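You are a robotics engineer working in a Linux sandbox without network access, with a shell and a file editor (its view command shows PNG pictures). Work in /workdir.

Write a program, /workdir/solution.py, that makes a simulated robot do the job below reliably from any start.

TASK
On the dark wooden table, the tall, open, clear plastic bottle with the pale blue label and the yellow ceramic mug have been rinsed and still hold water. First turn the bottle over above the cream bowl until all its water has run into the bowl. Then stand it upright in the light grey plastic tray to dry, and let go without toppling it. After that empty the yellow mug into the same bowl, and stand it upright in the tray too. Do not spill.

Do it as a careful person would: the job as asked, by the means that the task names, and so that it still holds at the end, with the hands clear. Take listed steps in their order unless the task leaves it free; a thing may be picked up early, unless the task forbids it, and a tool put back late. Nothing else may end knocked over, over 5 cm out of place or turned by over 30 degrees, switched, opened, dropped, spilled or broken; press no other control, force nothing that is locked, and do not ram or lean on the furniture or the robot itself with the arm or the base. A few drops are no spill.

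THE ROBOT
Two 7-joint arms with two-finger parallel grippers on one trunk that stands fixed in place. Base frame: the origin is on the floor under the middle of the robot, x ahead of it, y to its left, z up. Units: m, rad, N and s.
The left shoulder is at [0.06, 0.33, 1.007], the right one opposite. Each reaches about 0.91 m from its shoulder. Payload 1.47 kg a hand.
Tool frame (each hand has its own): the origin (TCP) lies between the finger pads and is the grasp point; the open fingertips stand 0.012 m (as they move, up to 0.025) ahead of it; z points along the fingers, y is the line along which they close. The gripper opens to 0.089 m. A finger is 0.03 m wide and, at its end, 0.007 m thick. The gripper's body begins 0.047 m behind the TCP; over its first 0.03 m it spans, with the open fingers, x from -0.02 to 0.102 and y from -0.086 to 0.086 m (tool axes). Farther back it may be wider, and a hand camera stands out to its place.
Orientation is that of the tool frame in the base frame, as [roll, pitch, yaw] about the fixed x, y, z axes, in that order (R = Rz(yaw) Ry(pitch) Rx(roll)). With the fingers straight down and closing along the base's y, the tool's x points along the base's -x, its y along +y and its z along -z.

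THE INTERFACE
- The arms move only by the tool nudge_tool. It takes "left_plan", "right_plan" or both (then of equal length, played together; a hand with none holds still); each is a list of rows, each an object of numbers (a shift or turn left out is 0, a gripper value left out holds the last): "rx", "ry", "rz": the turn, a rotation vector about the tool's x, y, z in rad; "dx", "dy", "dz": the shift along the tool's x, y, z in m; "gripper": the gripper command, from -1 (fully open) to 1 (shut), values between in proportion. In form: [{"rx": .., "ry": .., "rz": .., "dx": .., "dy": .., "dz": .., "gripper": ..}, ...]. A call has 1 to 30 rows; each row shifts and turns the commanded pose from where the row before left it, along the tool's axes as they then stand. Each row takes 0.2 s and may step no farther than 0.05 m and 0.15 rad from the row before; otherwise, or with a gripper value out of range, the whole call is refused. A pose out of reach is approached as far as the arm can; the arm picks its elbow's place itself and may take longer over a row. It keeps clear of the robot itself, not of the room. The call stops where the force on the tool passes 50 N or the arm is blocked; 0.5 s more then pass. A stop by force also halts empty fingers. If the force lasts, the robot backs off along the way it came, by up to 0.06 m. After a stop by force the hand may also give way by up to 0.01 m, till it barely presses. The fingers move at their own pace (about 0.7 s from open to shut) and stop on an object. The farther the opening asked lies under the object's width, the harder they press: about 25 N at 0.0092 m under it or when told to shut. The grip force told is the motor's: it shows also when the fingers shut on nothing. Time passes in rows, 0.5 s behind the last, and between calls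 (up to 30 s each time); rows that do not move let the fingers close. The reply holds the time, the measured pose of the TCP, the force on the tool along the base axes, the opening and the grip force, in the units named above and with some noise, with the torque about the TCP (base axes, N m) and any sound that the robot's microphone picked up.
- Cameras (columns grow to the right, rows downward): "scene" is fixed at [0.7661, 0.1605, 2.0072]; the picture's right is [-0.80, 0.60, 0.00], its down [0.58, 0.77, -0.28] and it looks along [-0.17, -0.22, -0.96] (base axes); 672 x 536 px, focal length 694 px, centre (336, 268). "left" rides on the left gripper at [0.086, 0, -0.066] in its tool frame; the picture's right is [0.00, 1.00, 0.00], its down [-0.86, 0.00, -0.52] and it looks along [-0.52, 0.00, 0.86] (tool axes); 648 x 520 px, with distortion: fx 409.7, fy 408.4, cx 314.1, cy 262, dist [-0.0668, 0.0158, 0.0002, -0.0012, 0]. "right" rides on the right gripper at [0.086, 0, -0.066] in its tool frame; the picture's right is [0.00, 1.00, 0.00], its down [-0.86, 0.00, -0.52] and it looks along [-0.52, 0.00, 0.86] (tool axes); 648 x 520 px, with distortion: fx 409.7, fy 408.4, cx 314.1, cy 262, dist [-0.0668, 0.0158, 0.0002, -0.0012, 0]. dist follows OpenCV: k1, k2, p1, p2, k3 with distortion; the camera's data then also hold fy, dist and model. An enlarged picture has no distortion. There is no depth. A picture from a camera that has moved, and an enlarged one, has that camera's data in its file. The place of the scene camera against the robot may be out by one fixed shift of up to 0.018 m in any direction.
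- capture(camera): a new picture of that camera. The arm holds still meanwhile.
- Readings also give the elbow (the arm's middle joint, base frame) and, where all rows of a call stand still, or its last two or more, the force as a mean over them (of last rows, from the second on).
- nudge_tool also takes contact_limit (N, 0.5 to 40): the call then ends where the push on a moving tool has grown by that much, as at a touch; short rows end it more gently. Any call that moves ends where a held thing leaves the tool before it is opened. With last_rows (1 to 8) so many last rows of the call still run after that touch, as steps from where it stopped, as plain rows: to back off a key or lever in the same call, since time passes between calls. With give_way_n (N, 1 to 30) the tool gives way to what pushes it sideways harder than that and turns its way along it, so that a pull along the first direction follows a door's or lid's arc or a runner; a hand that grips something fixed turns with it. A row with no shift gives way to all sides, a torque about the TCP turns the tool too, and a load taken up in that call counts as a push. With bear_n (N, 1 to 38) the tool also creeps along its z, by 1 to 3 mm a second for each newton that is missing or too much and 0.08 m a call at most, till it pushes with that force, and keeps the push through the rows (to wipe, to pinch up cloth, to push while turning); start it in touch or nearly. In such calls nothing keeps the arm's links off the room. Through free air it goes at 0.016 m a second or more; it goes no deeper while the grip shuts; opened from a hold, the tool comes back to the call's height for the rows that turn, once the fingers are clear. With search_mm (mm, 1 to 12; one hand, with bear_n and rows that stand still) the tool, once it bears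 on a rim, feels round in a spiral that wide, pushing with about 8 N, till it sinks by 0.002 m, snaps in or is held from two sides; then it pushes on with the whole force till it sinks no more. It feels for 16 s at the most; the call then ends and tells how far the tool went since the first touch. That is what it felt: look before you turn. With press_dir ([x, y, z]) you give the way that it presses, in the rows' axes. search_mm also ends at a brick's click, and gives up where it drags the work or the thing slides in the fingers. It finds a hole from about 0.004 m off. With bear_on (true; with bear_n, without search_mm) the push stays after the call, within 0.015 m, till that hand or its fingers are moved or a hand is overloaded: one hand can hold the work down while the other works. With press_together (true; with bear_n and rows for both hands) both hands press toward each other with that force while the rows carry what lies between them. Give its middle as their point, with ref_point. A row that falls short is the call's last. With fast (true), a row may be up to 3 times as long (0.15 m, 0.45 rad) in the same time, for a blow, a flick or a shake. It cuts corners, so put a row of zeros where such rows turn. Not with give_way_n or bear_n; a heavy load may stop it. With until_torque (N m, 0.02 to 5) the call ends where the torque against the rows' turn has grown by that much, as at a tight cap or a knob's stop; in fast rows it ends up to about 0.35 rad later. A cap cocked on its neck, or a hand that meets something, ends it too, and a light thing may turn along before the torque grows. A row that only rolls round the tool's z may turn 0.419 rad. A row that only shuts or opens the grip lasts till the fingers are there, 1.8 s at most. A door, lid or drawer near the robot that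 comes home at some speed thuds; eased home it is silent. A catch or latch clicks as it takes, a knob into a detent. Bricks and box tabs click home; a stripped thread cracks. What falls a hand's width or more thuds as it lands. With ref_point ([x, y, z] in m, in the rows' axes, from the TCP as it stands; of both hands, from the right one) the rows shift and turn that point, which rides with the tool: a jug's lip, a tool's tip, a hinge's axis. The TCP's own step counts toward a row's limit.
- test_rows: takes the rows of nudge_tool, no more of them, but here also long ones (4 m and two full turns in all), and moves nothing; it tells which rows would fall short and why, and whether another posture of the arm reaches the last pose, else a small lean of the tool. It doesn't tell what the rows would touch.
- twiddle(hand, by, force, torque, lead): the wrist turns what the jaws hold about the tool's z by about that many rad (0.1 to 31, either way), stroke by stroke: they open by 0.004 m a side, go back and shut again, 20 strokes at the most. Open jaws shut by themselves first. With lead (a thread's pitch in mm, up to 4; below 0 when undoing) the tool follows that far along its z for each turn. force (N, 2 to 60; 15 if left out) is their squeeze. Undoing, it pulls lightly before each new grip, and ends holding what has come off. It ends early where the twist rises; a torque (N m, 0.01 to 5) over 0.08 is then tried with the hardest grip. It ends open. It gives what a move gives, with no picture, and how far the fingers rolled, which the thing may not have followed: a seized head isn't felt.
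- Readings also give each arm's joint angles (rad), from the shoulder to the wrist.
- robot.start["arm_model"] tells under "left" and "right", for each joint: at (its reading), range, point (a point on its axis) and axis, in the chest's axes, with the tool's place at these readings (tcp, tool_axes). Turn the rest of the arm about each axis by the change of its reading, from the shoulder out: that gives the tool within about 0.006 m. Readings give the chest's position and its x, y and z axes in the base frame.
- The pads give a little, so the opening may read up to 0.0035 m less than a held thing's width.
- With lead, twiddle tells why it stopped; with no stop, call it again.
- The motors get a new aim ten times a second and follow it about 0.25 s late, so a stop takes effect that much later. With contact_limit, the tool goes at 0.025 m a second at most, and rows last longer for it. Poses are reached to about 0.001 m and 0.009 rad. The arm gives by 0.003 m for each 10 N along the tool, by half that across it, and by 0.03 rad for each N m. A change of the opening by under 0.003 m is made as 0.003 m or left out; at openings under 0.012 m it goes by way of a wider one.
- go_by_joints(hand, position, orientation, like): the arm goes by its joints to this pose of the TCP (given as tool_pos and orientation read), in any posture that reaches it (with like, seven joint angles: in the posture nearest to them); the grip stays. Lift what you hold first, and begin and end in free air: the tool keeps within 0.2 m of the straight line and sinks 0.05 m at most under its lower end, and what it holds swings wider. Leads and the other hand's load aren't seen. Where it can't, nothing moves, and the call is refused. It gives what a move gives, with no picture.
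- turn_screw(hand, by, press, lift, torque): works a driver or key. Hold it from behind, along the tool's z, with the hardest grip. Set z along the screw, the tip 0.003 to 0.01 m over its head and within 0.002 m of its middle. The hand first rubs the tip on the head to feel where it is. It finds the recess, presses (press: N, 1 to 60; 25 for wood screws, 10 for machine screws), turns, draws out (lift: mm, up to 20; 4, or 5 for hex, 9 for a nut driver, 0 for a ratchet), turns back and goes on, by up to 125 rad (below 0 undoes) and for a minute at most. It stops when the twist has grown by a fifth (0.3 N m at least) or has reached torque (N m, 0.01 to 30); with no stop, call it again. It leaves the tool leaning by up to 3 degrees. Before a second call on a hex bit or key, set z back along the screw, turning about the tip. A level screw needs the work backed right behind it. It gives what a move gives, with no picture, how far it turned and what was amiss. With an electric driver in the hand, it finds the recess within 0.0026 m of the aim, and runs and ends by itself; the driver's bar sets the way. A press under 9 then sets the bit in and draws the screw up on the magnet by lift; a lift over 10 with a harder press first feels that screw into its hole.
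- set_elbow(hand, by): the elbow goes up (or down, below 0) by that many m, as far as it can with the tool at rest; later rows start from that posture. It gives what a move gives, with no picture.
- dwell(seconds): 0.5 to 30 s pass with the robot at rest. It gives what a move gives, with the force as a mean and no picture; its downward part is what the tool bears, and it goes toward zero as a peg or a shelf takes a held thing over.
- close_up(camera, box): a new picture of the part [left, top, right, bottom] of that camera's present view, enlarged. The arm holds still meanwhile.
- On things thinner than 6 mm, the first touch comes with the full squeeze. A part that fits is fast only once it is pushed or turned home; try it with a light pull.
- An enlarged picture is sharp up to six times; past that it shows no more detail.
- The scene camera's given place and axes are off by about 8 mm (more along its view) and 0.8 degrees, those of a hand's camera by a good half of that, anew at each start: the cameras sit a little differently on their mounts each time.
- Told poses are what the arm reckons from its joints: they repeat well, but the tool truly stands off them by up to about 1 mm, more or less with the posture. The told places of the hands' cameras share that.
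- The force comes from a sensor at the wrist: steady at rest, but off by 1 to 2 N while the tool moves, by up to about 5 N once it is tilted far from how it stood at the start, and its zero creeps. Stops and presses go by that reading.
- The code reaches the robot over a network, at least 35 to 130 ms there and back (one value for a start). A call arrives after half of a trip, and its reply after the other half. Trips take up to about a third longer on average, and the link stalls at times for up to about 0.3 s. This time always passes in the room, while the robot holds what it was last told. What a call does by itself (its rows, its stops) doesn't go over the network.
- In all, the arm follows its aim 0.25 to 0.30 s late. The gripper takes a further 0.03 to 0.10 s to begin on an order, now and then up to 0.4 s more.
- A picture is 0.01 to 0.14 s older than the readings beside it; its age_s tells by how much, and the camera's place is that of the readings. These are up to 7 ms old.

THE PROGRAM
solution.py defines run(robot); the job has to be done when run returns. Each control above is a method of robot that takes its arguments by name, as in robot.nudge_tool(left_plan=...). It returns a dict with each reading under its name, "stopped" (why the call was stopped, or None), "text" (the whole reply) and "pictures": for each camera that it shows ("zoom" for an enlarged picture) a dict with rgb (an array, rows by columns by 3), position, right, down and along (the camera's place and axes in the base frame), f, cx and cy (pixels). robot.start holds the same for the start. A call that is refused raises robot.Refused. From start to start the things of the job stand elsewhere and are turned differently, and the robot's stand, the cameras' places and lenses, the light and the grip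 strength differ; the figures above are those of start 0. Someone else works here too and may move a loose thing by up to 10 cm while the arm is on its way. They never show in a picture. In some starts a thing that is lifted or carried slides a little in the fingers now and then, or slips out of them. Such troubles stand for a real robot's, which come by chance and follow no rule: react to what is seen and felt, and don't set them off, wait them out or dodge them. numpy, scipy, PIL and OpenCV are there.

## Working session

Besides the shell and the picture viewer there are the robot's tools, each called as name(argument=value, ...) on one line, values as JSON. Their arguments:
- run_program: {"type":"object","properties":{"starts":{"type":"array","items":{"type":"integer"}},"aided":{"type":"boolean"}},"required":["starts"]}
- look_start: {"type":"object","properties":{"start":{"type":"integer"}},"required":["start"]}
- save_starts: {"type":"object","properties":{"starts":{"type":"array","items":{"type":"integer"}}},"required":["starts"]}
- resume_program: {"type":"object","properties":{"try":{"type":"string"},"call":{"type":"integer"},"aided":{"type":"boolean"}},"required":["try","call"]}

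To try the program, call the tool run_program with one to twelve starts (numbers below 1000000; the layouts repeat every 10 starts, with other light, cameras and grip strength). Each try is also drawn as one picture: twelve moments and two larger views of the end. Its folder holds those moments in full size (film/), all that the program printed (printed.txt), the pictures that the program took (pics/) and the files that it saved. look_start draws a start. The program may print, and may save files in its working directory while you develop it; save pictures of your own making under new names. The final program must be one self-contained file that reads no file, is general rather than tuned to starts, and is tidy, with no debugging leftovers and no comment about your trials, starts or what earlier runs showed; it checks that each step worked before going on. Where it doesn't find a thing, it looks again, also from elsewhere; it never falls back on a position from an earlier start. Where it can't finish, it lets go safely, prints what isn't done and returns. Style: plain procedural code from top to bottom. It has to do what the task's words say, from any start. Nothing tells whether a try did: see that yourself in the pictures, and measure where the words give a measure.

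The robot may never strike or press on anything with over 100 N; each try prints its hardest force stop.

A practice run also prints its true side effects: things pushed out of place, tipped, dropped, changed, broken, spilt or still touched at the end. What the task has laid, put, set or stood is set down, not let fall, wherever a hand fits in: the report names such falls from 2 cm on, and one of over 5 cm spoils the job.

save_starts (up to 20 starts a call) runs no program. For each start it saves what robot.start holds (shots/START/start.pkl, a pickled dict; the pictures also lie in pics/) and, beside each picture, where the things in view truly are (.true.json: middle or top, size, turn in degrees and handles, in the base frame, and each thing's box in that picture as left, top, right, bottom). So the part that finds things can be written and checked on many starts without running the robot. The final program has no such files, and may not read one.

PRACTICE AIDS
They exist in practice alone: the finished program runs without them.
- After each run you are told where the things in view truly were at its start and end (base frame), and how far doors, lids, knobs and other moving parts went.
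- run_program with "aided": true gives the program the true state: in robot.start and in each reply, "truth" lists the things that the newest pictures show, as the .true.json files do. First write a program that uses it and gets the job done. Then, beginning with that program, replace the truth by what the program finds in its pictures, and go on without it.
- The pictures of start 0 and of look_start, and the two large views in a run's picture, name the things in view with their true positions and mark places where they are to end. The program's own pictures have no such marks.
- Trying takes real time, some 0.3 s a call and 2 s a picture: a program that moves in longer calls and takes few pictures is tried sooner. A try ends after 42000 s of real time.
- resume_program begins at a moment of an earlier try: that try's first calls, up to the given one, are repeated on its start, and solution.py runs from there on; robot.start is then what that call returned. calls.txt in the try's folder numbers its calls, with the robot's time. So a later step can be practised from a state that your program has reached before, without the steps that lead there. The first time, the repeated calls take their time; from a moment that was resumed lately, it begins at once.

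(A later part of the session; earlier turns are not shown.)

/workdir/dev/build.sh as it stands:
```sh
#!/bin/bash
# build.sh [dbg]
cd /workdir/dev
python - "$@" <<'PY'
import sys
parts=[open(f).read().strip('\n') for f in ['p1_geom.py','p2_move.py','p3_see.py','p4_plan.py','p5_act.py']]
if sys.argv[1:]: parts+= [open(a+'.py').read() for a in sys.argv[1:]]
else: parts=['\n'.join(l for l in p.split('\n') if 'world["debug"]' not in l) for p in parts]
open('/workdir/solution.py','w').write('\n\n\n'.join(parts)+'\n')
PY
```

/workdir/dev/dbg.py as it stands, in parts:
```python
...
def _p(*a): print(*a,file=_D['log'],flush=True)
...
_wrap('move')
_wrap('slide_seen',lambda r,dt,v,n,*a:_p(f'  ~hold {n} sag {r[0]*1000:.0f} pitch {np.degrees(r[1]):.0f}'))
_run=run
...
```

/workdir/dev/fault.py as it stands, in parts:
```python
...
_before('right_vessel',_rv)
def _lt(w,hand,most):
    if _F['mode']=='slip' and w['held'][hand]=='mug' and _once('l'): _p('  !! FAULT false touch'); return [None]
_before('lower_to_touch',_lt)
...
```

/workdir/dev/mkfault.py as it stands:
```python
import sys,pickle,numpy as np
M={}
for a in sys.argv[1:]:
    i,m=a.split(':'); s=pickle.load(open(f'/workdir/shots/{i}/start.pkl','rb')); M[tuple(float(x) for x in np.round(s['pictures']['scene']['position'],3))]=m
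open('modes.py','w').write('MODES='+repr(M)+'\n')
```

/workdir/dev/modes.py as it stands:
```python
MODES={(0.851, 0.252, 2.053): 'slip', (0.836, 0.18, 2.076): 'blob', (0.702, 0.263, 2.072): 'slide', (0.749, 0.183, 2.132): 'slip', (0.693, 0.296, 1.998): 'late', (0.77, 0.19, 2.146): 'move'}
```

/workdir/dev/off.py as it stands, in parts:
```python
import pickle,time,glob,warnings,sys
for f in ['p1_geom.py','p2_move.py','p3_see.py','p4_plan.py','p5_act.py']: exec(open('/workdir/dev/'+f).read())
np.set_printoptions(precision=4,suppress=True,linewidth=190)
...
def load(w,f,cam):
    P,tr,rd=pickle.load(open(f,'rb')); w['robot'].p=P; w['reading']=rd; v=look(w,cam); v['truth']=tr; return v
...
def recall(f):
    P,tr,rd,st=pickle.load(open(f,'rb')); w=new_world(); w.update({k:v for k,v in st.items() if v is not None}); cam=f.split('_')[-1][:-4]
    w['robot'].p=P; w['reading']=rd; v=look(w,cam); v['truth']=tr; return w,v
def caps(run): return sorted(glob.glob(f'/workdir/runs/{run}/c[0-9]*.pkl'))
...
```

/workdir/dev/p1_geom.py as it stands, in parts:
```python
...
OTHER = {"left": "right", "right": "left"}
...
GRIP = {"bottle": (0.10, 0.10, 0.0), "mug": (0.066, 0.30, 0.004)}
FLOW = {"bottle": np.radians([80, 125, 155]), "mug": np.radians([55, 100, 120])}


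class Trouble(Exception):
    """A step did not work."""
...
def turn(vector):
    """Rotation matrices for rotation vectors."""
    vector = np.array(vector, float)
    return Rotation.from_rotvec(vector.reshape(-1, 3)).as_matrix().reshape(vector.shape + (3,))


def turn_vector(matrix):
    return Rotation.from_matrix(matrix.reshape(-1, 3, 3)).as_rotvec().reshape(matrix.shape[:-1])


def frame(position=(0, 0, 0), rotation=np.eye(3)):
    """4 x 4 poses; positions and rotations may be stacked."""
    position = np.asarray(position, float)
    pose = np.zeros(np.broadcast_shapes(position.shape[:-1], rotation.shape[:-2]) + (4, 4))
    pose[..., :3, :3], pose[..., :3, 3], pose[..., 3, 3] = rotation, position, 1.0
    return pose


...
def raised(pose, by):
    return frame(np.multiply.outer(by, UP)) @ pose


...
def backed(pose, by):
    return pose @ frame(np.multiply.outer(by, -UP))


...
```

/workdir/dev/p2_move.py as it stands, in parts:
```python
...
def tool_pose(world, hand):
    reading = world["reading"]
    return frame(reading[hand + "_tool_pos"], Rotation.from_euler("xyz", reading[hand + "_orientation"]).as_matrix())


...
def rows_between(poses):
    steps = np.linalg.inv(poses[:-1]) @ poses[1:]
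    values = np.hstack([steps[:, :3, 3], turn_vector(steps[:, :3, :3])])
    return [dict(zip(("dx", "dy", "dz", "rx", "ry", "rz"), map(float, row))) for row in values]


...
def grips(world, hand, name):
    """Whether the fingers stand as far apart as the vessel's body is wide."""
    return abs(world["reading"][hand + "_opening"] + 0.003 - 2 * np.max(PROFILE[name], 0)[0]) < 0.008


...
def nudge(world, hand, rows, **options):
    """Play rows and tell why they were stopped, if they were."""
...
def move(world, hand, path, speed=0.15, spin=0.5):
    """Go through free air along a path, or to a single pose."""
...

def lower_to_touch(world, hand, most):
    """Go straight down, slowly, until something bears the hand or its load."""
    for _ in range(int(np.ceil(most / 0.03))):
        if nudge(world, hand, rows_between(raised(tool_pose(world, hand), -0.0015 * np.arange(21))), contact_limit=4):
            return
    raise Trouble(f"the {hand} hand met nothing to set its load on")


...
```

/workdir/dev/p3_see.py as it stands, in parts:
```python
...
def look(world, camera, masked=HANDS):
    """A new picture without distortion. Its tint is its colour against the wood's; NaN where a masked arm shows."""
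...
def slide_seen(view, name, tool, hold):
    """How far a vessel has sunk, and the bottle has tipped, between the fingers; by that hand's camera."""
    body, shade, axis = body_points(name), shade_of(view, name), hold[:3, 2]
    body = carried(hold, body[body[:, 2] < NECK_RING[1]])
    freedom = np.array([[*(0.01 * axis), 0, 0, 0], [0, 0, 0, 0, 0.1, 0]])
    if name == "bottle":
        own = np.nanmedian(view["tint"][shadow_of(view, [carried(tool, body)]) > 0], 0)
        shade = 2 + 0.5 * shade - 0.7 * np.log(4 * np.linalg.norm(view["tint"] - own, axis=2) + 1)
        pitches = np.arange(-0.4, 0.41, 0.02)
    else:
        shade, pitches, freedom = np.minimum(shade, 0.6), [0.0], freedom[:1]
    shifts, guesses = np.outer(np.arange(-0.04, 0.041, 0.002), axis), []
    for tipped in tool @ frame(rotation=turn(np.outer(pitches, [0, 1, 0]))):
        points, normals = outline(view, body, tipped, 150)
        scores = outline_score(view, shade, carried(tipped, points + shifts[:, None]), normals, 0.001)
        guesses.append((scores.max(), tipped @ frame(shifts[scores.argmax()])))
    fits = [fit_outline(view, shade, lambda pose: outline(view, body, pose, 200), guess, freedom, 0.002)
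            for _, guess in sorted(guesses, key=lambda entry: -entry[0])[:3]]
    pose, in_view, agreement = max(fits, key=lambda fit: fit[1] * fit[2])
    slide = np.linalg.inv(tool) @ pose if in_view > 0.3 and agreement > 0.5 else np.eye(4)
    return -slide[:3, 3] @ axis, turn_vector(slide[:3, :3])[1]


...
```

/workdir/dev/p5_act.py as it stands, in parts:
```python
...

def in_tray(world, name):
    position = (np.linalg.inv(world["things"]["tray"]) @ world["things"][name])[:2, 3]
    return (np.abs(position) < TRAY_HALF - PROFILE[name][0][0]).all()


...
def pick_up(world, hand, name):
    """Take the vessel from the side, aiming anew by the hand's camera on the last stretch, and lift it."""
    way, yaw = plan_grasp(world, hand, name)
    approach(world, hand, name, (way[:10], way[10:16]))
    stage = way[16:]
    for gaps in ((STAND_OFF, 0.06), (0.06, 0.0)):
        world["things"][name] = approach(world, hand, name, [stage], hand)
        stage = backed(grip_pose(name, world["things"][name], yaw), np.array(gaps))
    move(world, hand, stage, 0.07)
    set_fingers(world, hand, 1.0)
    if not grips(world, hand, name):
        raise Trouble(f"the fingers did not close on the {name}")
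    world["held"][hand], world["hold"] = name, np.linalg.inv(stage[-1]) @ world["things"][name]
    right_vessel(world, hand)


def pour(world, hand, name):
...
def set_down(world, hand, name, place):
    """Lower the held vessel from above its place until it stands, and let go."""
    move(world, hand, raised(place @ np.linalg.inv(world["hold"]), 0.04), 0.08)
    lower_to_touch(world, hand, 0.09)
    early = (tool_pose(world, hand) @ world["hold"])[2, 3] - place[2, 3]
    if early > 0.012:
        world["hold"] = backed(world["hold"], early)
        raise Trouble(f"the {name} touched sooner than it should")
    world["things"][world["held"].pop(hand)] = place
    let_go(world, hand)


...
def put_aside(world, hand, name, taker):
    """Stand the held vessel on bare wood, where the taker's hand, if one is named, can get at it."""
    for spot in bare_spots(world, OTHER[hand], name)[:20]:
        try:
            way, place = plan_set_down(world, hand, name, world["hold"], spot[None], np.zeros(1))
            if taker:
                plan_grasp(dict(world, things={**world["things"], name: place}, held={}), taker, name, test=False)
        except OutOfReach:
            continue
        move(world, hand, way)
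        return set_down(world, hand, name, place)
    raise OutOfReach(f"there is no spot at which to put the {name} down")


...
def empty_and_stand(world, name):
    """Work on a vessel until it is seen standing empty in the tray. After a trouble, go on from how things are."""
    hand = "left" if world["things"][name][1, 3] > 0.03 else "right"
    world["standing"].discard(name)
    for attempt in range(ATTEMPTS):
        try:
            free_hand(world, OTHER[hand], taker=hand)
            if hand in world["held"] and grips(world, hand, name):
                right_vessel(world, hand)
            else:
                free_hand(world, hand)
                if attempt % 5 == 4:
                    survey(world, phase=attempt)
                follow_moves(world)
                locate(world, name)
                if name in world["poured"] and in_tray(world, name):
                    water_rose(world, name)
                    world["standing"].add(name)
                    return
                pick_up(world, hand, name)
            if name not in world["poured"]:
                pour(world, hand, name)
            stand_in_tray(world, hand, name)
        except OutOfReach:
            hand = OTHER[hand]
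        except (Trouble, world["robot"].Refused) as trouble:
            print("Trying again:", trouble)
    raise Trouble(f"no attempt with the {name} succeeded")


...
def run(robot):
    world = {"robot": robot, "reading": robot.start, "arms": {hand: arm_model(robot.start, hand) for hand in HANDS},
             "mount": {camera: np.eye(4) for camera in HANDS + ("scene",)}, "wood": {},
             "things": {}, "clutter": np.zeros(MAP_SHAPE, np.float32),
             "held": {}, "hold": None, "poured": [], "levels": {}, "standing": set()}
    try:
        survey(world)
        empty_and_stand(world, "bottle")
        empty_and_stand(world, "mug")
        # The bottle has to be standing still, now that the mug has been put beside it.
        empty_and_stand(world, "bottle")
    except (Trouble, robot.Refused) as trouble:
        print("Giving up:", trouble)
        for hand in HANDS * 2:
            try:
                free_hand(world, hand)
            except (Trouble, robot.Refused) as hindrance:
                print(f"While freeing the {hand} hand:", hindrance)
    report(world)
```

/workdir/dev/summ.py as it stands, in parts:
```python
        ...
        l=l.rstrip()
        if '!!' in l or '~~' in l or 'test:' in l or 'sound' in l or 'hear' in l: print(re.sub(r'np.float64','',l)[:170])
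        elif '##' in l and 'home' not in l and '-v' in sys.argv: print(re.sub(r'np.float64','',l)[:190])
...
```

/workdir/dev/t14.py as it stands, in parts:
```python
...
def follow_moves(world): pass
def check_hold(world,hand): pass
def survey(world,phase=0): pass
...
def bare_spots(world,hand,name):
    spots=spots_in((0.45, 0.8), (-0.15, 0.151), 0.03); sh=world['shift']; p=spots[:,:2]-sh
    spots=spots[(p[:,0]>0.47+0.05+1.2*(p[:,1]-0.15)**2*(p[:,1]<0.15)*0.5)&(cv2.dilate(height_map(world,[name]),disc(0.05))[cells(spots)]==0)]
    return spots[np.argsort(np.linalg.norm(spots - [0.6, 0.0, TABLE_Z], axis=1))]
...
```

View /workdir/view/s1.png

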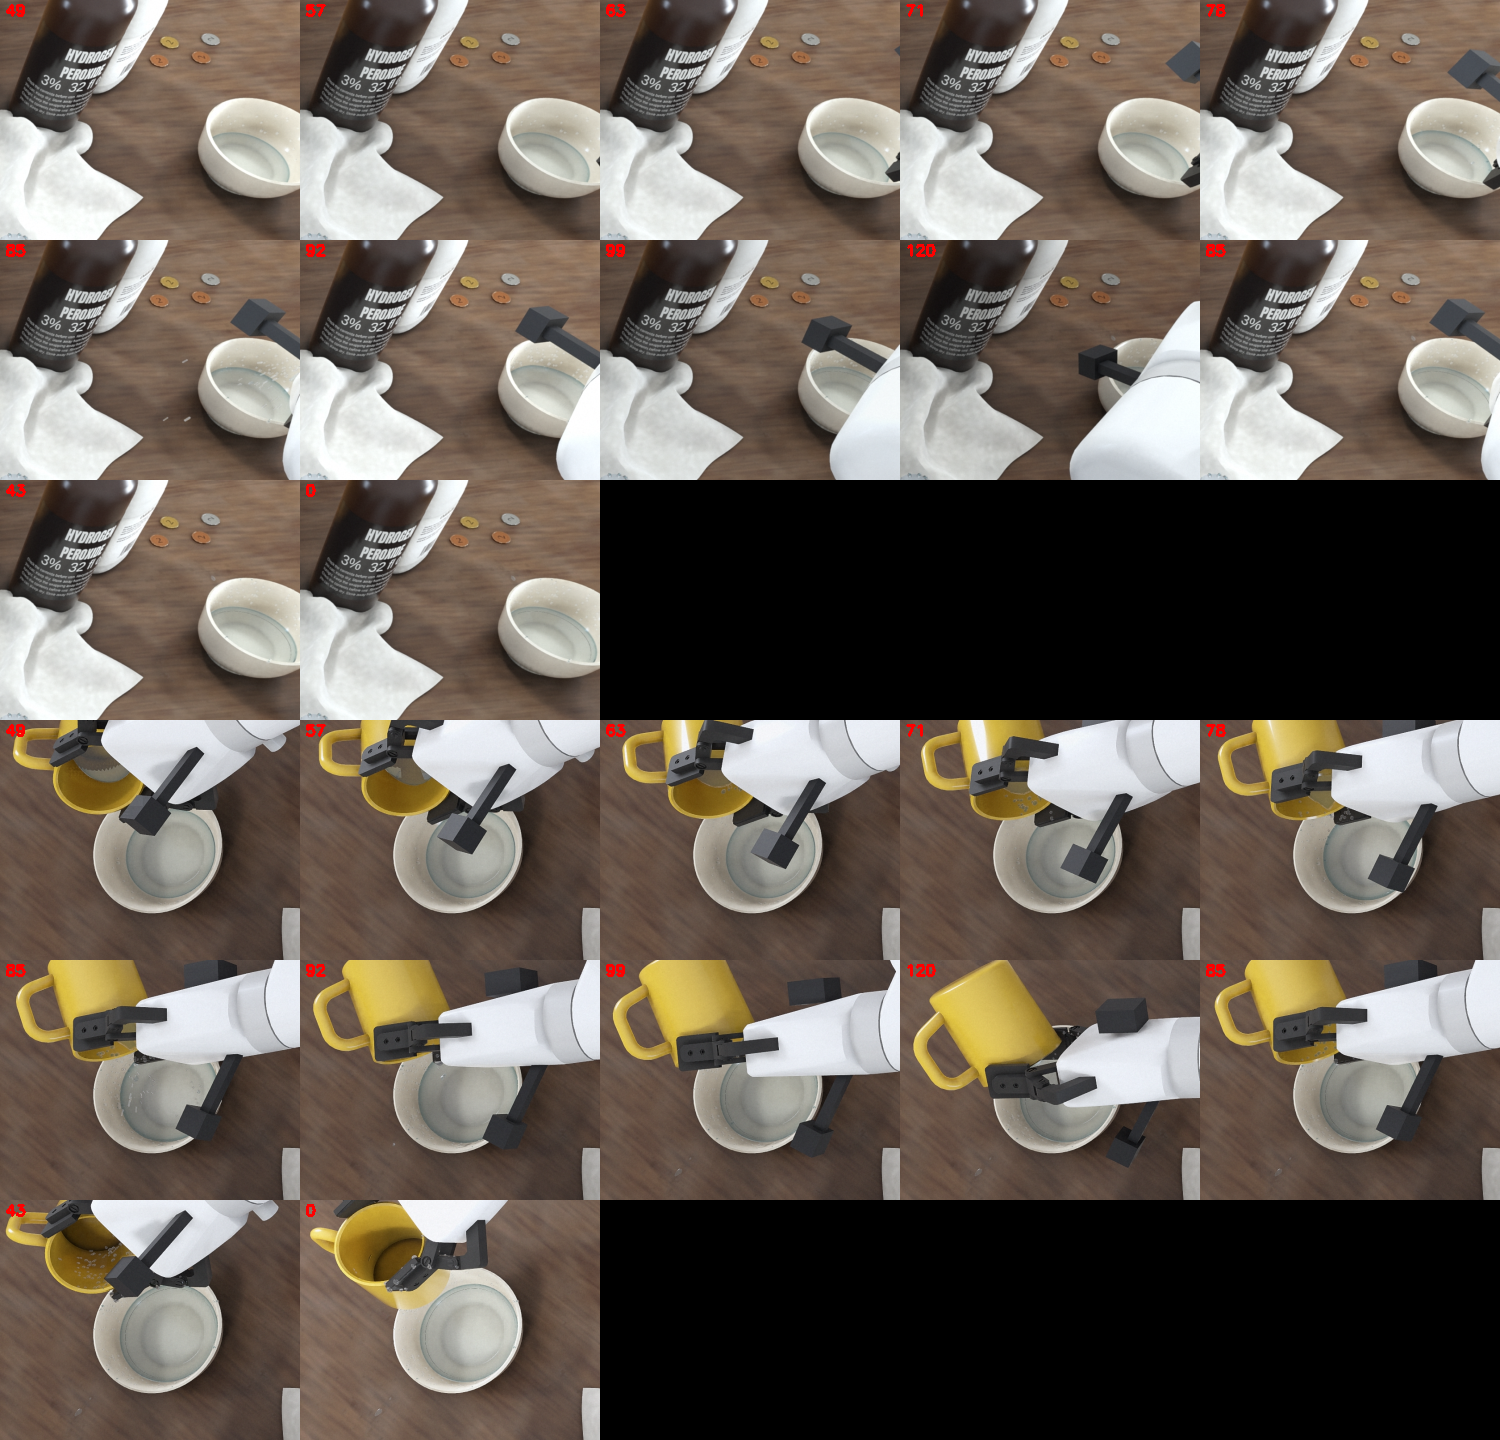

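```bash
cd /workdir/dev; for d in ../runs/01[23]_start*; do echo -n "${d##*start}: "; grep "## pour" $d/log.txt | grep mug | sed -E 's/np.float64//g; s/.*\] n/n/' | cut -c1-170; done; cat t30.py
```

```text
1051: n29 tot 2.4 room 0.030 arm 0.093 spare 0.46 step 0.31 {'yaw': (-7.0), 'side': (60.0)} [66 48 35 26 20 16 12  9  7  4  3] 1.0s
20362: n31 tot 2.4 room 0.030 arm 0.098 spare 0.57 step 0.28 {'yaw': (0.0), 'side': (60.0)} [64 47 33 26 20 16 12  9  7  4  3] 1.0s
314159: n23 tot 2.7 room 0.030 arm 0.102 spare 0.74 step 0.24 {'yaw': (-15.0), 'side': (75.0)} [64 47 36 31 30 28 27 26 25 20 20] 1.0s
5128: n28 tot 2.6 room 0.030 arm 0.089 spare 0.44 step 0.39 {'yaw': (0.0), 'side': (60.0)} [66 48 35 26 20 16 12  9  7  4  3] 0.9s
57: n25 tot 2.7 room 0.030 arm 0.105 spare 0.84 step 0.22 {'yaw': (-15.0), 'side': (75.0)} [65 48 37 31 30 28 27 26 25 20 20] 1.0s
777: n25 tot 2.6 room 0.030 arm 0.087 spare 0.33 step 0.34 {'yaw': (-7.0), 'side': (60.0)} [66 48 35 26 20 16 12  9  7  4  3] 1.0s
100: n25 tot 2.7 room 0.030 arm 0.109 spare 0.94 step 0.27 {'yaw': (-7.0), 'side': (75.0)} [64 47 36 32 31 29 27 26 25 20 20] 1.1s
1255: n28 tot 2.6 room 0.030 arm 0.124 spare 0.50 step 0.44 {'yaw': (-7.0), 'side': (60.0)} [64 47 33 25 20 15 12  9  7  4  3] 1.1s
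203: n28 tot 2.4 room 0.030 arm 0.130 spare 0.62 step 0.37 {'yaw': (-7.0), 'side': (60.0)} [66 48 35 26 20 16 12  9  7  4  3] 1.1s
304: n29 tot 2.5 room 0.030 arm 0.126 spare 0.39 step 0.30 {'yaw': (-7.0), 'side': (60.0)} [64 47 33 26 20 16 12  9  7  4  3] 1.1s
405: n28 tot 2.6 room 0.030 arm 0.125 spare 0.52 step 0.44 {'yaw': (-7.0), 'side': (60.0)} [64 46 33 25 20 16 12  9  7  4  3] 1.1s
506: n29 tot 2.5 room 0.030 arm 0.127 spare 0.50 step 0.36 {'yaw': (0.0), 'side': (60.0)} [62 44 32 25 20 16 12  9  7  4  3] 1.1s
611: n30 tot 2.4 room 0.030 arm 0.093 spare 0.47 step 0.30 {'yaw': (-7.0), 'side': (60.0)} [64 47 33 26 20 16 12  9  7  4  3] 1.1s
722: n31 tot 2.4 room 0.030 arm 0.099 spare 0.57 step 0.28 {'yaw': (0.0), 'side': (60.0)} [66 48 34 25 20 16 12  9  7  4  3] 1.2s
833: n29 tot 2.4 room 0.030 arm 0.127 spare 0.41 step 0.28 {'yaw': (-15.0), 'side': (60.0)} [64 46 33 25 20 16 12  9  7  4  3] 1.1s
944: n28 tot 2.5 room 0.030 arm 0.129 spare 0.61 step 0.40 {'yaw': (0.0), 'side': (60.0)} [66 48 35 26 20 16 12  9  7  4  3] 1.1s
# last view of the bowl and its surroundings in each run: stray drops
from off import *
ims=[]
for run in sorted(glob.glob('/workdir/runs/'+sys.argv[1]+'_start*')):
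    f=[f for f in caps(run.split('/')[-1]) if 'scene' in f][-1]; w,v=recall(f)
    X,Y=np.meshgrid(np.linspace(0.16,-0.16,260),np.linspace(0.16,-0.16,260),indexing='ij')
    P=np.dstack([X,Y,0*X])+w['things']['bowl'][:3,3]
    ims.append(np.uint8(np.nan_to_num(sample(np.float32(v['rgb']),project(v,P))))[...,::-1])
grid(ims,5)
```

```bash
cd /workdir/dev && python - <<'EOF'
def sub(f,a,b):
    s=open(f).read(); assert s.count(a)==1,(f,a,s.count(a)); open(f,'w').write(s.replace(a,b))
sub('p1_geom.py','''"mug": np.radians([55, 100, 120])}
''','''"mug": np.radians([55, 100, 120])}
# The least slide in the fingers that the hand's camera can tell, and the most with which a vessel is still poured.
SLIDE = {"bottle": (0.01, 0.03), "mug": (0.005, 0.011)}
''')
sub('p3_see.py','''"""How far a vessel has sunk, and the bottle has tipped, between the fingers; by that hand's camera."""''',
 '''"""How far a vessel has sunk, and the bottle has tipped, between the fingers; None if their camera can't tell."""''')
sub('p3_see.py','''    slide = np.linalg.inv(tool) @ pose if in_view > 0.3 and agreement > 0.5 else np.eye(4)
    return -slide[:3, 3] @ axis, turn_vector(slide[:3, :3])[1]
''','''    slide = np.linalg.inv(tool) @ pose
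    return (-slide[:3, 3] @ axis, turn_vector(slide[:3, :3])[1]) if in_view > 0.3 and agreement > 0.4 else None
''')
s=open('p5_act.py').read(); i=s.index('def check_hold'); j=s.index('def in_tray')
open('p5_act.py','w').write(s[:i]+'''def look_at_hold(world, hand):
    view = look(world, hand, masked=[OTHER[hand]])
    return slide_seen(view, world["held"][hand], tool_pose(world, hand), world["hold"])


def check_hold(world, hand):
    """Look whether the held vessel still sits in the fingers as it is thought to."""
    name, seen = world["held"][hand], look_at_hold(world, hand)
    if seen:
        sag, pitch = seen[0] - world["sag at grasp"], seen[1] if abs(seen[1]) > 0.16 else 0.0
        if pitch or abs(sag) > SLIDE[name][0]:
            world["hold"] = frame(rotation=turn([0, pitch, 0])) @ backed(world["hold"], sag)
            raise Trouble(f"the {name} slid in the fingers")


def fit_to_go_on(world, name):
    """Whether the held vessel is empty, or else sits well enough in the fingers to be poured."""
    return name in world["poured"] or np.linalg.inv(world["hold"])[2, 3] - GRIP[name][0] < SLIDE[name][1]


'''+s[j:])
sub('p5_act.py','''np.linalg.inv(stage[-1]) @ world["things"][name]
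''','''np.linalg.inv(stage[-1]) @ world["things"][name]
    seen = look_at_hold(world, hand)
    world["sag at grasp"] = seen[0] if seen else 0.0
''')
sub('p5_act.py','''if hand in world["held"] and grips(world, hand, name):''','''if hand in world["held"] and fit_to_go_on(world, name):''')
sub('p5_act.py','''    move(world, hand, raised(place @ np.linalg.inv(world["hold"]), 0.04), 0.08)
    lower_to_touch(world, hand, 0.09)
    early = (tool_pose(world, hand) @ world["hold"])[2, 3] - place[2, 3]
    if early > 0.012:
        world["hold"] = backed(world["hold"], early)
        raise Trouble(f"the {name} touched sooner than it should")
''','''    goal = place @ np.linalg.inv(world["hold"])
    move(world, hand, raised(goal, 0.04), 0.08)
    early = lower_to_touch(world, hand) - goal[2, 3]
    if early > 0.008:
        move(world, hand, raised(tool_pose(world, hand), 0.008), 0.03)
        early = lower_to_touch(world, hand) - goal[2, 3]
    if early > 0.022:
        world["hold"] = backed(world["hold"], early)
        raise Trouble(f"the {name} met something above its place")
''')
sub('p5_act.py','''    """Lower the held vessel from above its place until it stands, and let go."""''','''    """Lower the held vessel from above its place until it stands, and let go. An early touch is felt for twice."""''')
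sub('p2_move.py','''def lower_to_touch(world, hand, most):
    """Go straight down, slowly, until something bears the hand or its load."""
    for _ in range(int(np.ceil(most / 0.03))):
        if nudge(world, hand, rows_between(raised(tool_pose(world, hand), -0.0015 * np.arange(21))), contact_limit=4):
            return
''','''def lower_to_touch(world, hand):
    """Go straight down, slowly, until something bears the hand or its load. Returns the tool's height there."""
    for _ in range(3):
        if nudge(world, hand, rows_between(raised(tool_pose(world, hand), -0.0015 * np.arange(21))), contact_limit=4):
            return tool_pose(world, hand)[2, 3]
''')
sub('p5_act.py','''    """Stand the held vessel on bare wood, where the taker's hand, if one is named, can get at it."""
    for spot in bare_spots(world, OTHER[hand], name)[:20]:
''','''    """Stand the held vessel where it stood, or on bare wood; where the taker's hand, if one is named, can get at it."""
    former = [] if taker else [world["things"][name][:3, 3]]
    for spot in former + list(bare_spots(world, OTHER[hand], name)[:20]):
''')
sub('p5_act.py','''"held": {}, "hold": None, "poured"''','''"held": {}, "hold": None, "sag at grasp": 0.0, "poured"''')
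sub('dbg.py',"""_p(f'  ~hold {n} sag {r[0]*1000:.0f} pitch {np.degrees(r[1]):.0f}')""","""_p(f'  ~hold {n}',r and f'sag {r[0]*1000:.0f} pitch {np.degrees(r[1]):.0f}')""")
sub('fault.py',"""def _lt(w,hand,most):""","""def _lt(w,hand):""")
sub('fault.py',"""return [None]""","""return [tool_pose(w,hand)[2,3]]""")
sub('t14.py',"def check_hold(world,hand): pass","def look_at_hold(world,hand): return None")
EOF
cat > t38.py <<'EOF'
# spread of the in-hand reading against the one at the grasp, on runs without slides
from off import *
import collections
R=collections.defaultdict(list)
for run in sorted(glob.glob('/workdir/runs/01[23]_start*')):
    last=None
    for f in caps(run.split('/')[-1]):
        if 'scene' in f: continue
        P,tr,rd,st=pickle.load(open(f,'rb')); cam=f.split('_')[-1][:-4]
        if cam not in st['held']: continue
        n=st['held'][cam]; w,v=recall(f); r=look_at_hold(w,cam); fresh=last is None or not np.allclose(last,w['hold']); last=w['hold']
        if r is None: R[n,'none',fresh].append((0,0))
        if fresh: ref=r[0] if r else 0.0
        elif r: R[n,'ok',False].append(((r[0]-ref)*1000,np.degrees(r[1])))
np.set_printoptions(precision=1)
for n in sorted(R):
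    a=np.array(R[n]); print(n,len(a),*[f'{k}{np.percentile(a[:,i],[0,2,10,50,90,98,100])}' for i,k in enumerate(['sag','pitch'])])
EOF
python t38.py; python t14.py 0 1 3 | cut -c1-50
```

```text
('bottle', 'ok', False) 72 sag[-7.3 -4.8 -0.9  0.3  3.5  4.6  5. ] pitch[-7.  -6.  -4.6 -1.5  2.1  6.4  9.4]
('mug', 'none', False) 1 sag[0. 0. 0. 0. 0. 0. 0.] pitch[0. 0. 0. 0. 0. 0. 0.]
('mug', 'ok', False) 48 sag[-3.8 -3.  -1.   0.1  0.7  1.2  1.9] pitch[-0. -0. -0. -0.  0.  0.  0.]
0 ok Gl(30 n29 r12 a63 s0.8 v0.13) Pl:X Sl(7 n9 r3
1 ok Gl(30 n30 r18 a64 s0.8 v0.13) Pl(-7/-90 n20 r
3 ok Gr(-15 n22 r30 a95 s0.8 v0.17) Pr(-7/90 n20 r
```

```bash
cd /workdir/dev && sed -i 's/abs(seen\[1\]) > 0.16/abs(seen[1]) > 0.18/' p5_act.py && sed -i 's/in_view > 0.3 and agreement > 0.4 else/in_view > 0.3 and agreement > 0.45 else/' p3_see.py && grep -n "0.18 else\|agreement > 0.45" p3_see.py p5_act.py | cut -c1-150 && python mkfault.py 8:slide 4:slip && ./build.sh dbg modes fault && python -c "import ast;ast.parse(open('/workdir/solution.py').read())"
```

```text
p3_see.py:265:    return (-slide[:3, 3] @ axis, turn_vector(slide[:3, :3])[1]) if in_view > 0.3 and agreement > 0.45 else None
p5_act.py:76:        sag, pitch = seen[0] - world["sag at grasp"], seen[1] if abs(seen[1]) > 0.18 else 0.0
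```

run_program(starts=[60,9,1,8,4], aided=true)

```text
start 60: the program ran to its end; ended at 255 s after 164 calls; force stops 0; side effects: none; picture: runs/018_start60/film.png
truly, at the start (base frame, m): rubbing alcohol bottle middle [0.725, 0.214, 1.059], turned -16.0 degrees; prep bowl middle [0.782, -0.203, 0.978], turned -51.0 degrees; takeout tray middle [0.528, 0.168, 0.967], turned 12.0 degrees; yellow mug middle [0.57, -0.189, 0.998], turned -90.0 degrees; iron heat dial middle [0.65, 0.496, 1.063], turned to 0.0 degrees (shut 0.0, open 270.0)
truly, at the end (base frame, m): rubbing alcohol bottle middle [0.574, 0.178, 1.063], turned -30.0 degrees; prep bowl middle [0.782, -0.203, 0.978], turned -51.0 degrees; takeout tray middle [0.528, 0.168, 0.967], turned 12.0 degrees; yellow mug middle [0.499, 0.147, 1.002], turned -42.0 degrees; iron heat dial middle [0.65, 0.496, 1.063], turned to 0.0 degrees (shut 0.0, open 270.0); steam iron middle [0.647, 0.494, 1.092], turned 22.0 degrees
truly, parts that move: iron heat dial turns from 0 (shut) to 270 (open) degrees: 0 at the start, 0 to 0 on the way, 0 at the end; spray starch bottle trigger turns from 0 (shut) to 20 (open) degrees: -0 at the start, -0 to -0 on the way, -0 at the end
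Done: the bottle is emptied into the bowl.
Done: the bottle stands in the tray.
Done: the mug is emptied into the bowl.
Done: the mug stands in the tray.

start 9: the program ran to its end; ended at 643 s after 524 calls; force stops 0; side effects: tea mug tipped; tea mug on the floor; spilled 35 ml or g; tea mug was dropped, not set down; something was spilt; picture: runs/018_start9/film.png
truly, at the start (base frame, m): rubbing alcohol bottle middle [0.782, 0.212, 1.059], turned 72.0 degrees; prep bowl middle [0.808, -0.234, 0.978], turned 122.0 degrees; takeout tray middle [0.589, 0.212, 0.967], turned -79.0 degrees; yellow mug middle [0.62, -0.189, 0.998], turned -90.0 degrees
truly, at the end (base frame, m): rubbing alcohol bottle middle [0.594, 0.262, 1.063], turned 87.0 degrees; prep bowl middle [0.808, -0.234, 0.978], turned 122.0 degrees; takeout tray middle [0.589, 0.212, 0.967], turned -79.0 degrees; yellow mug middle [0.26, -0.457, 0.048], turned 79.0 degrees; iron heat dial middle [0.7, 0.496, 1.063], turned to 0.0 degrees (shut 0.0, open 270.0)
truly, parts that move: iron heat dial turns from 0 (shut) to 270 (open) degrees: 0 at the start, 0 to 0 on the way, 0 at the end; spray starch bottle trigger turns from 0 (shut) to 20 (open) degrees: -0 at the start, -0 to -0 on the way, -0 at the end
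Trying again: the mug slipped out of the fingers
Trying again: the mug is not seen standing on the table
Trying again: the mug is not seen standing on the table
Trying again: the mug is not seen standing on the table
Trying again: the mug is not seen standing on the table
Trying again: the mug is not seen standing on the table
Trying again: the mug is not seen standing on the table
Trying again: the mug is not seen standing on the table
Trying again: the mug is not seen standing on the table
Trying again: the mug is not seen standing on the table
Trying again: the mug is not seen standing on the table
Trying again: the mug is not seen standing on the table
Trying again: the mug is not seen standing on the table
Trying again: the mug is not seen standing on the table
Trying again: the mug is not seen standing on the table
Trying again: the mug is not seen standing on the table
Trying again: the mug is not seen standing on the table
Trying again: the mug is not seen standing on the table
Giving up: no attempt with the mug succeeded
Done: the bottle is emptied into the bowl.
Done: the bottle stands in the tray.
Not done: the mug is not emptied.
Not done: the mug does not stand in the tray.

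start 1: the program ran to its end; ended at 198 s after 128 calls; force stops 0; side effects: none; picture: runs/018_start1/film.png
truly, at the start (base frame, m): rubbing alcohol bottle middle [0.715, 0.22, 1.059], turned 161.0 degrees; prep bowl middle [0.719, -0.155, 0.978], turned 46.0 degrees; takeout tray middle [0.524, 0.172, 0.967], turned -91.0 degrees; yellow mug middle [0.57, -0.189, 0.998], turned -90.0 degrees
truly, at the end (base frame, m): rubbing alcohol bottle middle [0.526, 0.218, 1.063], turned -151.0 degrees; prep bowl middle [0.719, -0.155, 0.978], turned 46.0 degrees; takeout tray middle [0.524, 0.172, 0.967], turned -91.0 degrees; yellow mug middle [0.536, 0.114, 1.001], turned -43.0 degrees; iron heat dial middle [0.65, 0.496, 1.063], turned to 0.0 degrees (shut 0.0, open 270.0); steam iron middle [0.647, 0.494, 1.092], turned 22.0 degrees
truly, parts that move: iron heat dial turns from 0 (shut) to 270 (open) degrees: 0 at the start, 0 to 0 on the way, 0 at the end; spray starch bottle trigger turns from 0 (shut) to 20 (open) degrees: -0 at the start, -0 to -0 on the way, -0 at the end
Done: the bottle is emptied into the bowl.
Done: the bottle stands in the tray.
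Done: the mug is emptied into the bowl.
Done: the mug stands in the tray.

start 8: the program ran to its end; ended at 585 s after 451 calls; force stops 0; side effects: alcohol tipped; picture: runs/018_start8/film.png
truly, at the start (base frame, m): rubbing alcohol bottle middle [0.678, 0.338, 1.059], turned 5.0 degrees; prep bowl middle [0.74, -0.128, 0.978], turned -92.0 degrees; takeout tray middle [0.571, 0.166, 0.967], turned -102.0 degrees; yellow mug middle [0.62, -0.189, 0.998], turned -90.0 degrees
truly, at the end (base frame, m): rubbing alcohol bottle middle [0.885, 0.204, 0.981], turned -6.0 degrees; prep bowl middle [0.74, -0.128, 0.978], turned -92.0 degrees; takeout tray middle [0.571, 0.166, 0.967], turned -102.0 degrees; yellow mug middle [0.62, -0.189, 0.998], turned -90.0 degrees; iron heat dial middle [0.7, 0.496, 1.063], turned to 0.0 degrees (shut 0.0, open 270.0)
truly, parts that move: iron heat dial turns from 0 (shut) to 270 (open) degrees: 0 at the start, 0 to 0 on the way, 0 at the end; spray starch bottle trigger turns from 0 (shut) to 20 (open) degrees: -0 at the start, -0 to -0 on the way, -0 at the end
Trying again: the bottle slid in the fingers
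Trying again: the bottle is not seen standing on the table
Trying again: the bottle is not seen standing on the table
Trying again: the bottle is not seen standing on the table
Trying again: the bottle is not seen standing on the table
Trying again: the bottle is not seen standing on the table
Trying again: the bottle is not seen standing on the table
Trying again: the bottle is not seen standing on the table
Trying again: the bottle is not seen standing on the table
Trying again: the bottle is not seen standing on the table
Trying again: the bottle is not seen standing on the table
Trying again: the bottle is not seen standing on the table
Trying again: the bottle is not seen standing on the table
Trying again: the bottle is not seen standing on the table
Trying again: the bottle is not seen standing on the table
Trying again: the bottle is not seen standing on the table
Trying again: the bottle is not seen standing on the table
Giving up: no attempt with the bottle succeeded
Done: the bottle is emptied into the bowl.
Not done: the bottle does not stand in the tray.
Not done: the mug is not emptied.
Not done: the mug does not stand in the tray.

start 4: the program ran to its end; ended at 280 s after 190 calls; force stops 0; side effects: none; picture: runs/018_start4/film.png
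truly, at the start (base frame, m): rubbing alcohol bottle middle [0.78, 0.226, 1.059], turned -109.0 degrees; prep bowl middle [0.729, -0.146, 0.978], turned -148.0 degrees; takeout tray middle [0.536, 0.222, 0.967], turned 100.0 degrees; yellow mug middle [0.57, -0.189, 0.998], turned -90.0 degrees
truly, at the end (base frame, m): rubbing alcohol bottle middle [0.544, 0.276, 1.063], turned -84.0 degrees; prep bowl middle [0.729, -0.146, 0.978], turned -148.0 degrees; takeout tray middle [0.536, 0.222, 0.967], turned 100.0 degrees; yellow mug middle [0.555, 0.173, 1.002], turned -15.0 degrees; iron heat dial middle [0.65, 0.496, 1.063], turned to 0.0 degrees (shut 0.0, open 270.0); steam iron middle [0.647, 0.494, 1.092], turned 22.0 degrees
truly, parts that move: iron heat dial turns from 0 (shut) to 270 (open) degrees: 0 at the start, 0 to 0 on the way, 0 at the end; spray starch bottle trigger turns from 0 (shut) to 20 (open) degrees: -0 at the start, -0 to -0 on the way, -0 at the end
Trying again: the bottle slid down to its neck
Trying again: the mug slipped out of the fingers
Done: the bottle is emptied into the bowl.
Done: the bottle stands in the tray.
Done: the mug is emptied into the bowl.
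Done: the mug stands in the tray.
```

```bash
cd /workdir/dev; ./build.sh; F='s/q\[[^]]*\]//; s/the commanded pose.*inhand/inhand/'; n=$(grep -n "slipped" ../runs/018_start9/log.txt | head -1 | cut -d: -f1); sed -n "$((n-22)),$((n+7))p" ../runs/018_start9/log.txt | grep -v "^      q" | sed -E "$F" | cut -c1-210; echo; n=$(grep -n "FAULT pitch" ../runs/018_start8/log.txt | cut -d: -f1); grep "~hold" ../runs/018_start8/log.txt | tr '\n' ';'; echo; sed -n "$n,$((n+18))p" ../runs/018_start8/log.txt | grep -v "^      q" | sed -E "$F" | cut -c1-200
```

```text
107 t173 r 18 [ 0.418 -0.289  1.36 ]  F[-0.7, -0.8, -0.1] op 0.0887 0.0  
  ** set_down done, call 108
  ** stand_in_tray done, call 108
     sight bottle scene ['1.00 [0.598 0.262]']
  == bottle [0.597 0.264 0.954] yaw 8 err [3.195 1.576] call 110 0.1s
  ~~ water bottle True {'bottle': np.float64(0.015500000000000009)}
     sight mug scene ['0.95 [ 0.622 -0.167]']
  == mug [ 0.618 -0.169  0.95 ] yaw -90 err [-2.169  0.164] call 112 0.1s
  ## grasp ['right', 'mug'] n6 tot 0.9 room 0.030 arm 0.104 spare 0.82 step 0.20 {}  0.5s
114 t179 r 15 [ 0.548 -0.099  1.309]  F[-1.1, -0.1, 0.6] op 0.0887 0.2  
     sight mug scene ['0.93 [ 0.623 -0.167]']
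116 t182 r 8 [ 0.547 -0.1    1.152]  F[-1.0, 0.0, 0.7] op 0.0887 0.1  
     sight mug scene ['0.95 [ 0.623 -0.167]']
118 t184 r 6 [ 0.548 -0.1    1.047]  F[-1.1, -0.2, 0.7] op 0.0887 0.1  
     sight mug right ['0.97 [ 0.619 -0.168]']
120 t186 r 4 [ 0.576 -0.125  1.035]  F[-1.0, 0.0, 0.7] op 0.0887 0.1  
     sight mug right ['0.95 [ 0.619 -0.168]']
122 t188 r 7 [ 0.617 -0.165  1.017]  F[-0.9, -0.2, 0.6] op 0.0887 0.0  
123 t189 r 3 [ 0.616 -0.165  1.017]  F[-1.3, 0.0, 0.6] op 0.0784 27.6  
  ~hold mug sag -5 pitch -0
125 t191 r 10 [ 0.617 -0.164  1.116]  F[-1.0, 0.2, 0.4] op 0.0236 3.2 stopped in row 8 (right hand): the held thing left the tool; inhand [-222.534   43.807  -72.012] tilt 107 vs 0
  !! move ['right'] the mug slipped out of the fingers
  !! pick_up ['right', 'mug'] the mug slipped out of the fingers
127 t194 r 3 [ 0.617 -0.164  1.116]  F[-1.0, 0.0, 0.4] op 0.0887 0.0  
129 t197 r 10 [ 0.548 -0.097  1.146]  F[-1.1, -0.1, 0.4] op 0.0887 0.0  
130 t200 r 8 [ 0.549 -0.097  1.31 ]  F[-1.1, -0.1, 0.5] op 0.0887 0.0  
  ## home ['right'] n3 tot 0.5 room 0.030 arm 0.150 spare 0.83 step 0.06 {}  0.3s
132 t203 r 13 [ 0.42 -0.29  1.36]  F[-1.0, -0.8, -0.2] op 0.0887 0.0  

  ~hold bottle sag 3 pitch -4;  ~hold bottle sag 24 pitch -8;  ~hold bottle sag 4 pitch -6;  ~hold bottle sag 9 pitch 3;  ~hold bottle sag 9 pitch -8;
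  !! FAULT pitch belief
  ## set ['left', 'bottle'] n68 tot -21.0 room 0.012 arm 0.120 spare 0.78 step 0.09 {'yaw': np.float64(38.0)}  0.9s
 64 t109 l 9 [0.661 0.084 1.192]  F[0.5, 0.0, 0.1] op 0.0577 25.3   inhand [-6.595 -0.487 -4.65 ] tilt 1 vs 14
     sight tray scene ['1.00 [0.572 0.168]']
 66 t111 l 7 [0.599 0.212 1.195]  F[0.2, 0.2, -0.3] op 0.0577 25.2   inhand [-6.747  0.367 -4.229] tilt 1 vs 14
     sight tray scene ['0.89 [0.571 0.168]']
  ~hold bottle sag 9 pitch -8
  ~~ water bottle True {'bottle': np.float64(0.016500000000000008)}
 70 t114 l 7 [0.599 0.213 1.115]  F[0.4, -0.5, -0.4] op 0.0577 25.6   inhand [-6.557  0.591 -4.496] tilt 13 vs 0
 71 t119 l 20 [0.599 0.214 1.085]  F[0.5, 0.0, -0.4] op 0.0577 25.1   inhand [-5.923 -0.47  -4.838] tilt 13 vs 0
 72 t121 l 20 [0.599 0.213 1.082]  F[0.3, -0.4, 0.5] op 0.0577 25.2 stopped in row 6 (left hand): the force on the tool changed by as much as was asked; inhand [-6.563  0.438 -4.55 ] tilt 13 vs 0
 74 t123 l 3 [0.599 0.213 1.082]  F[0.3, -0.3, 0.1] op 0.0889 0.0  
 76 t126 l 10 [0.524 0.156 1.116]  F[0.5, 0.1, -0.3] op 0.0889 0.0  
 77 t129 l 9 [0.525 0.156 1.31 ]  F[0.3, 0.0, 0.5] op 0.0889 0.1  
  ## home ['left'] n3 tot 0.5 room 0.030 arm 0.162 spare 0.96 step 0.04 {}  0.3s
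 79 t132 l 10 [0.42  0.329 1.36 ]  F[-0.8, -0.4, -0.3] op 0.0889 0.1  
  ** set_down done, call 79
```

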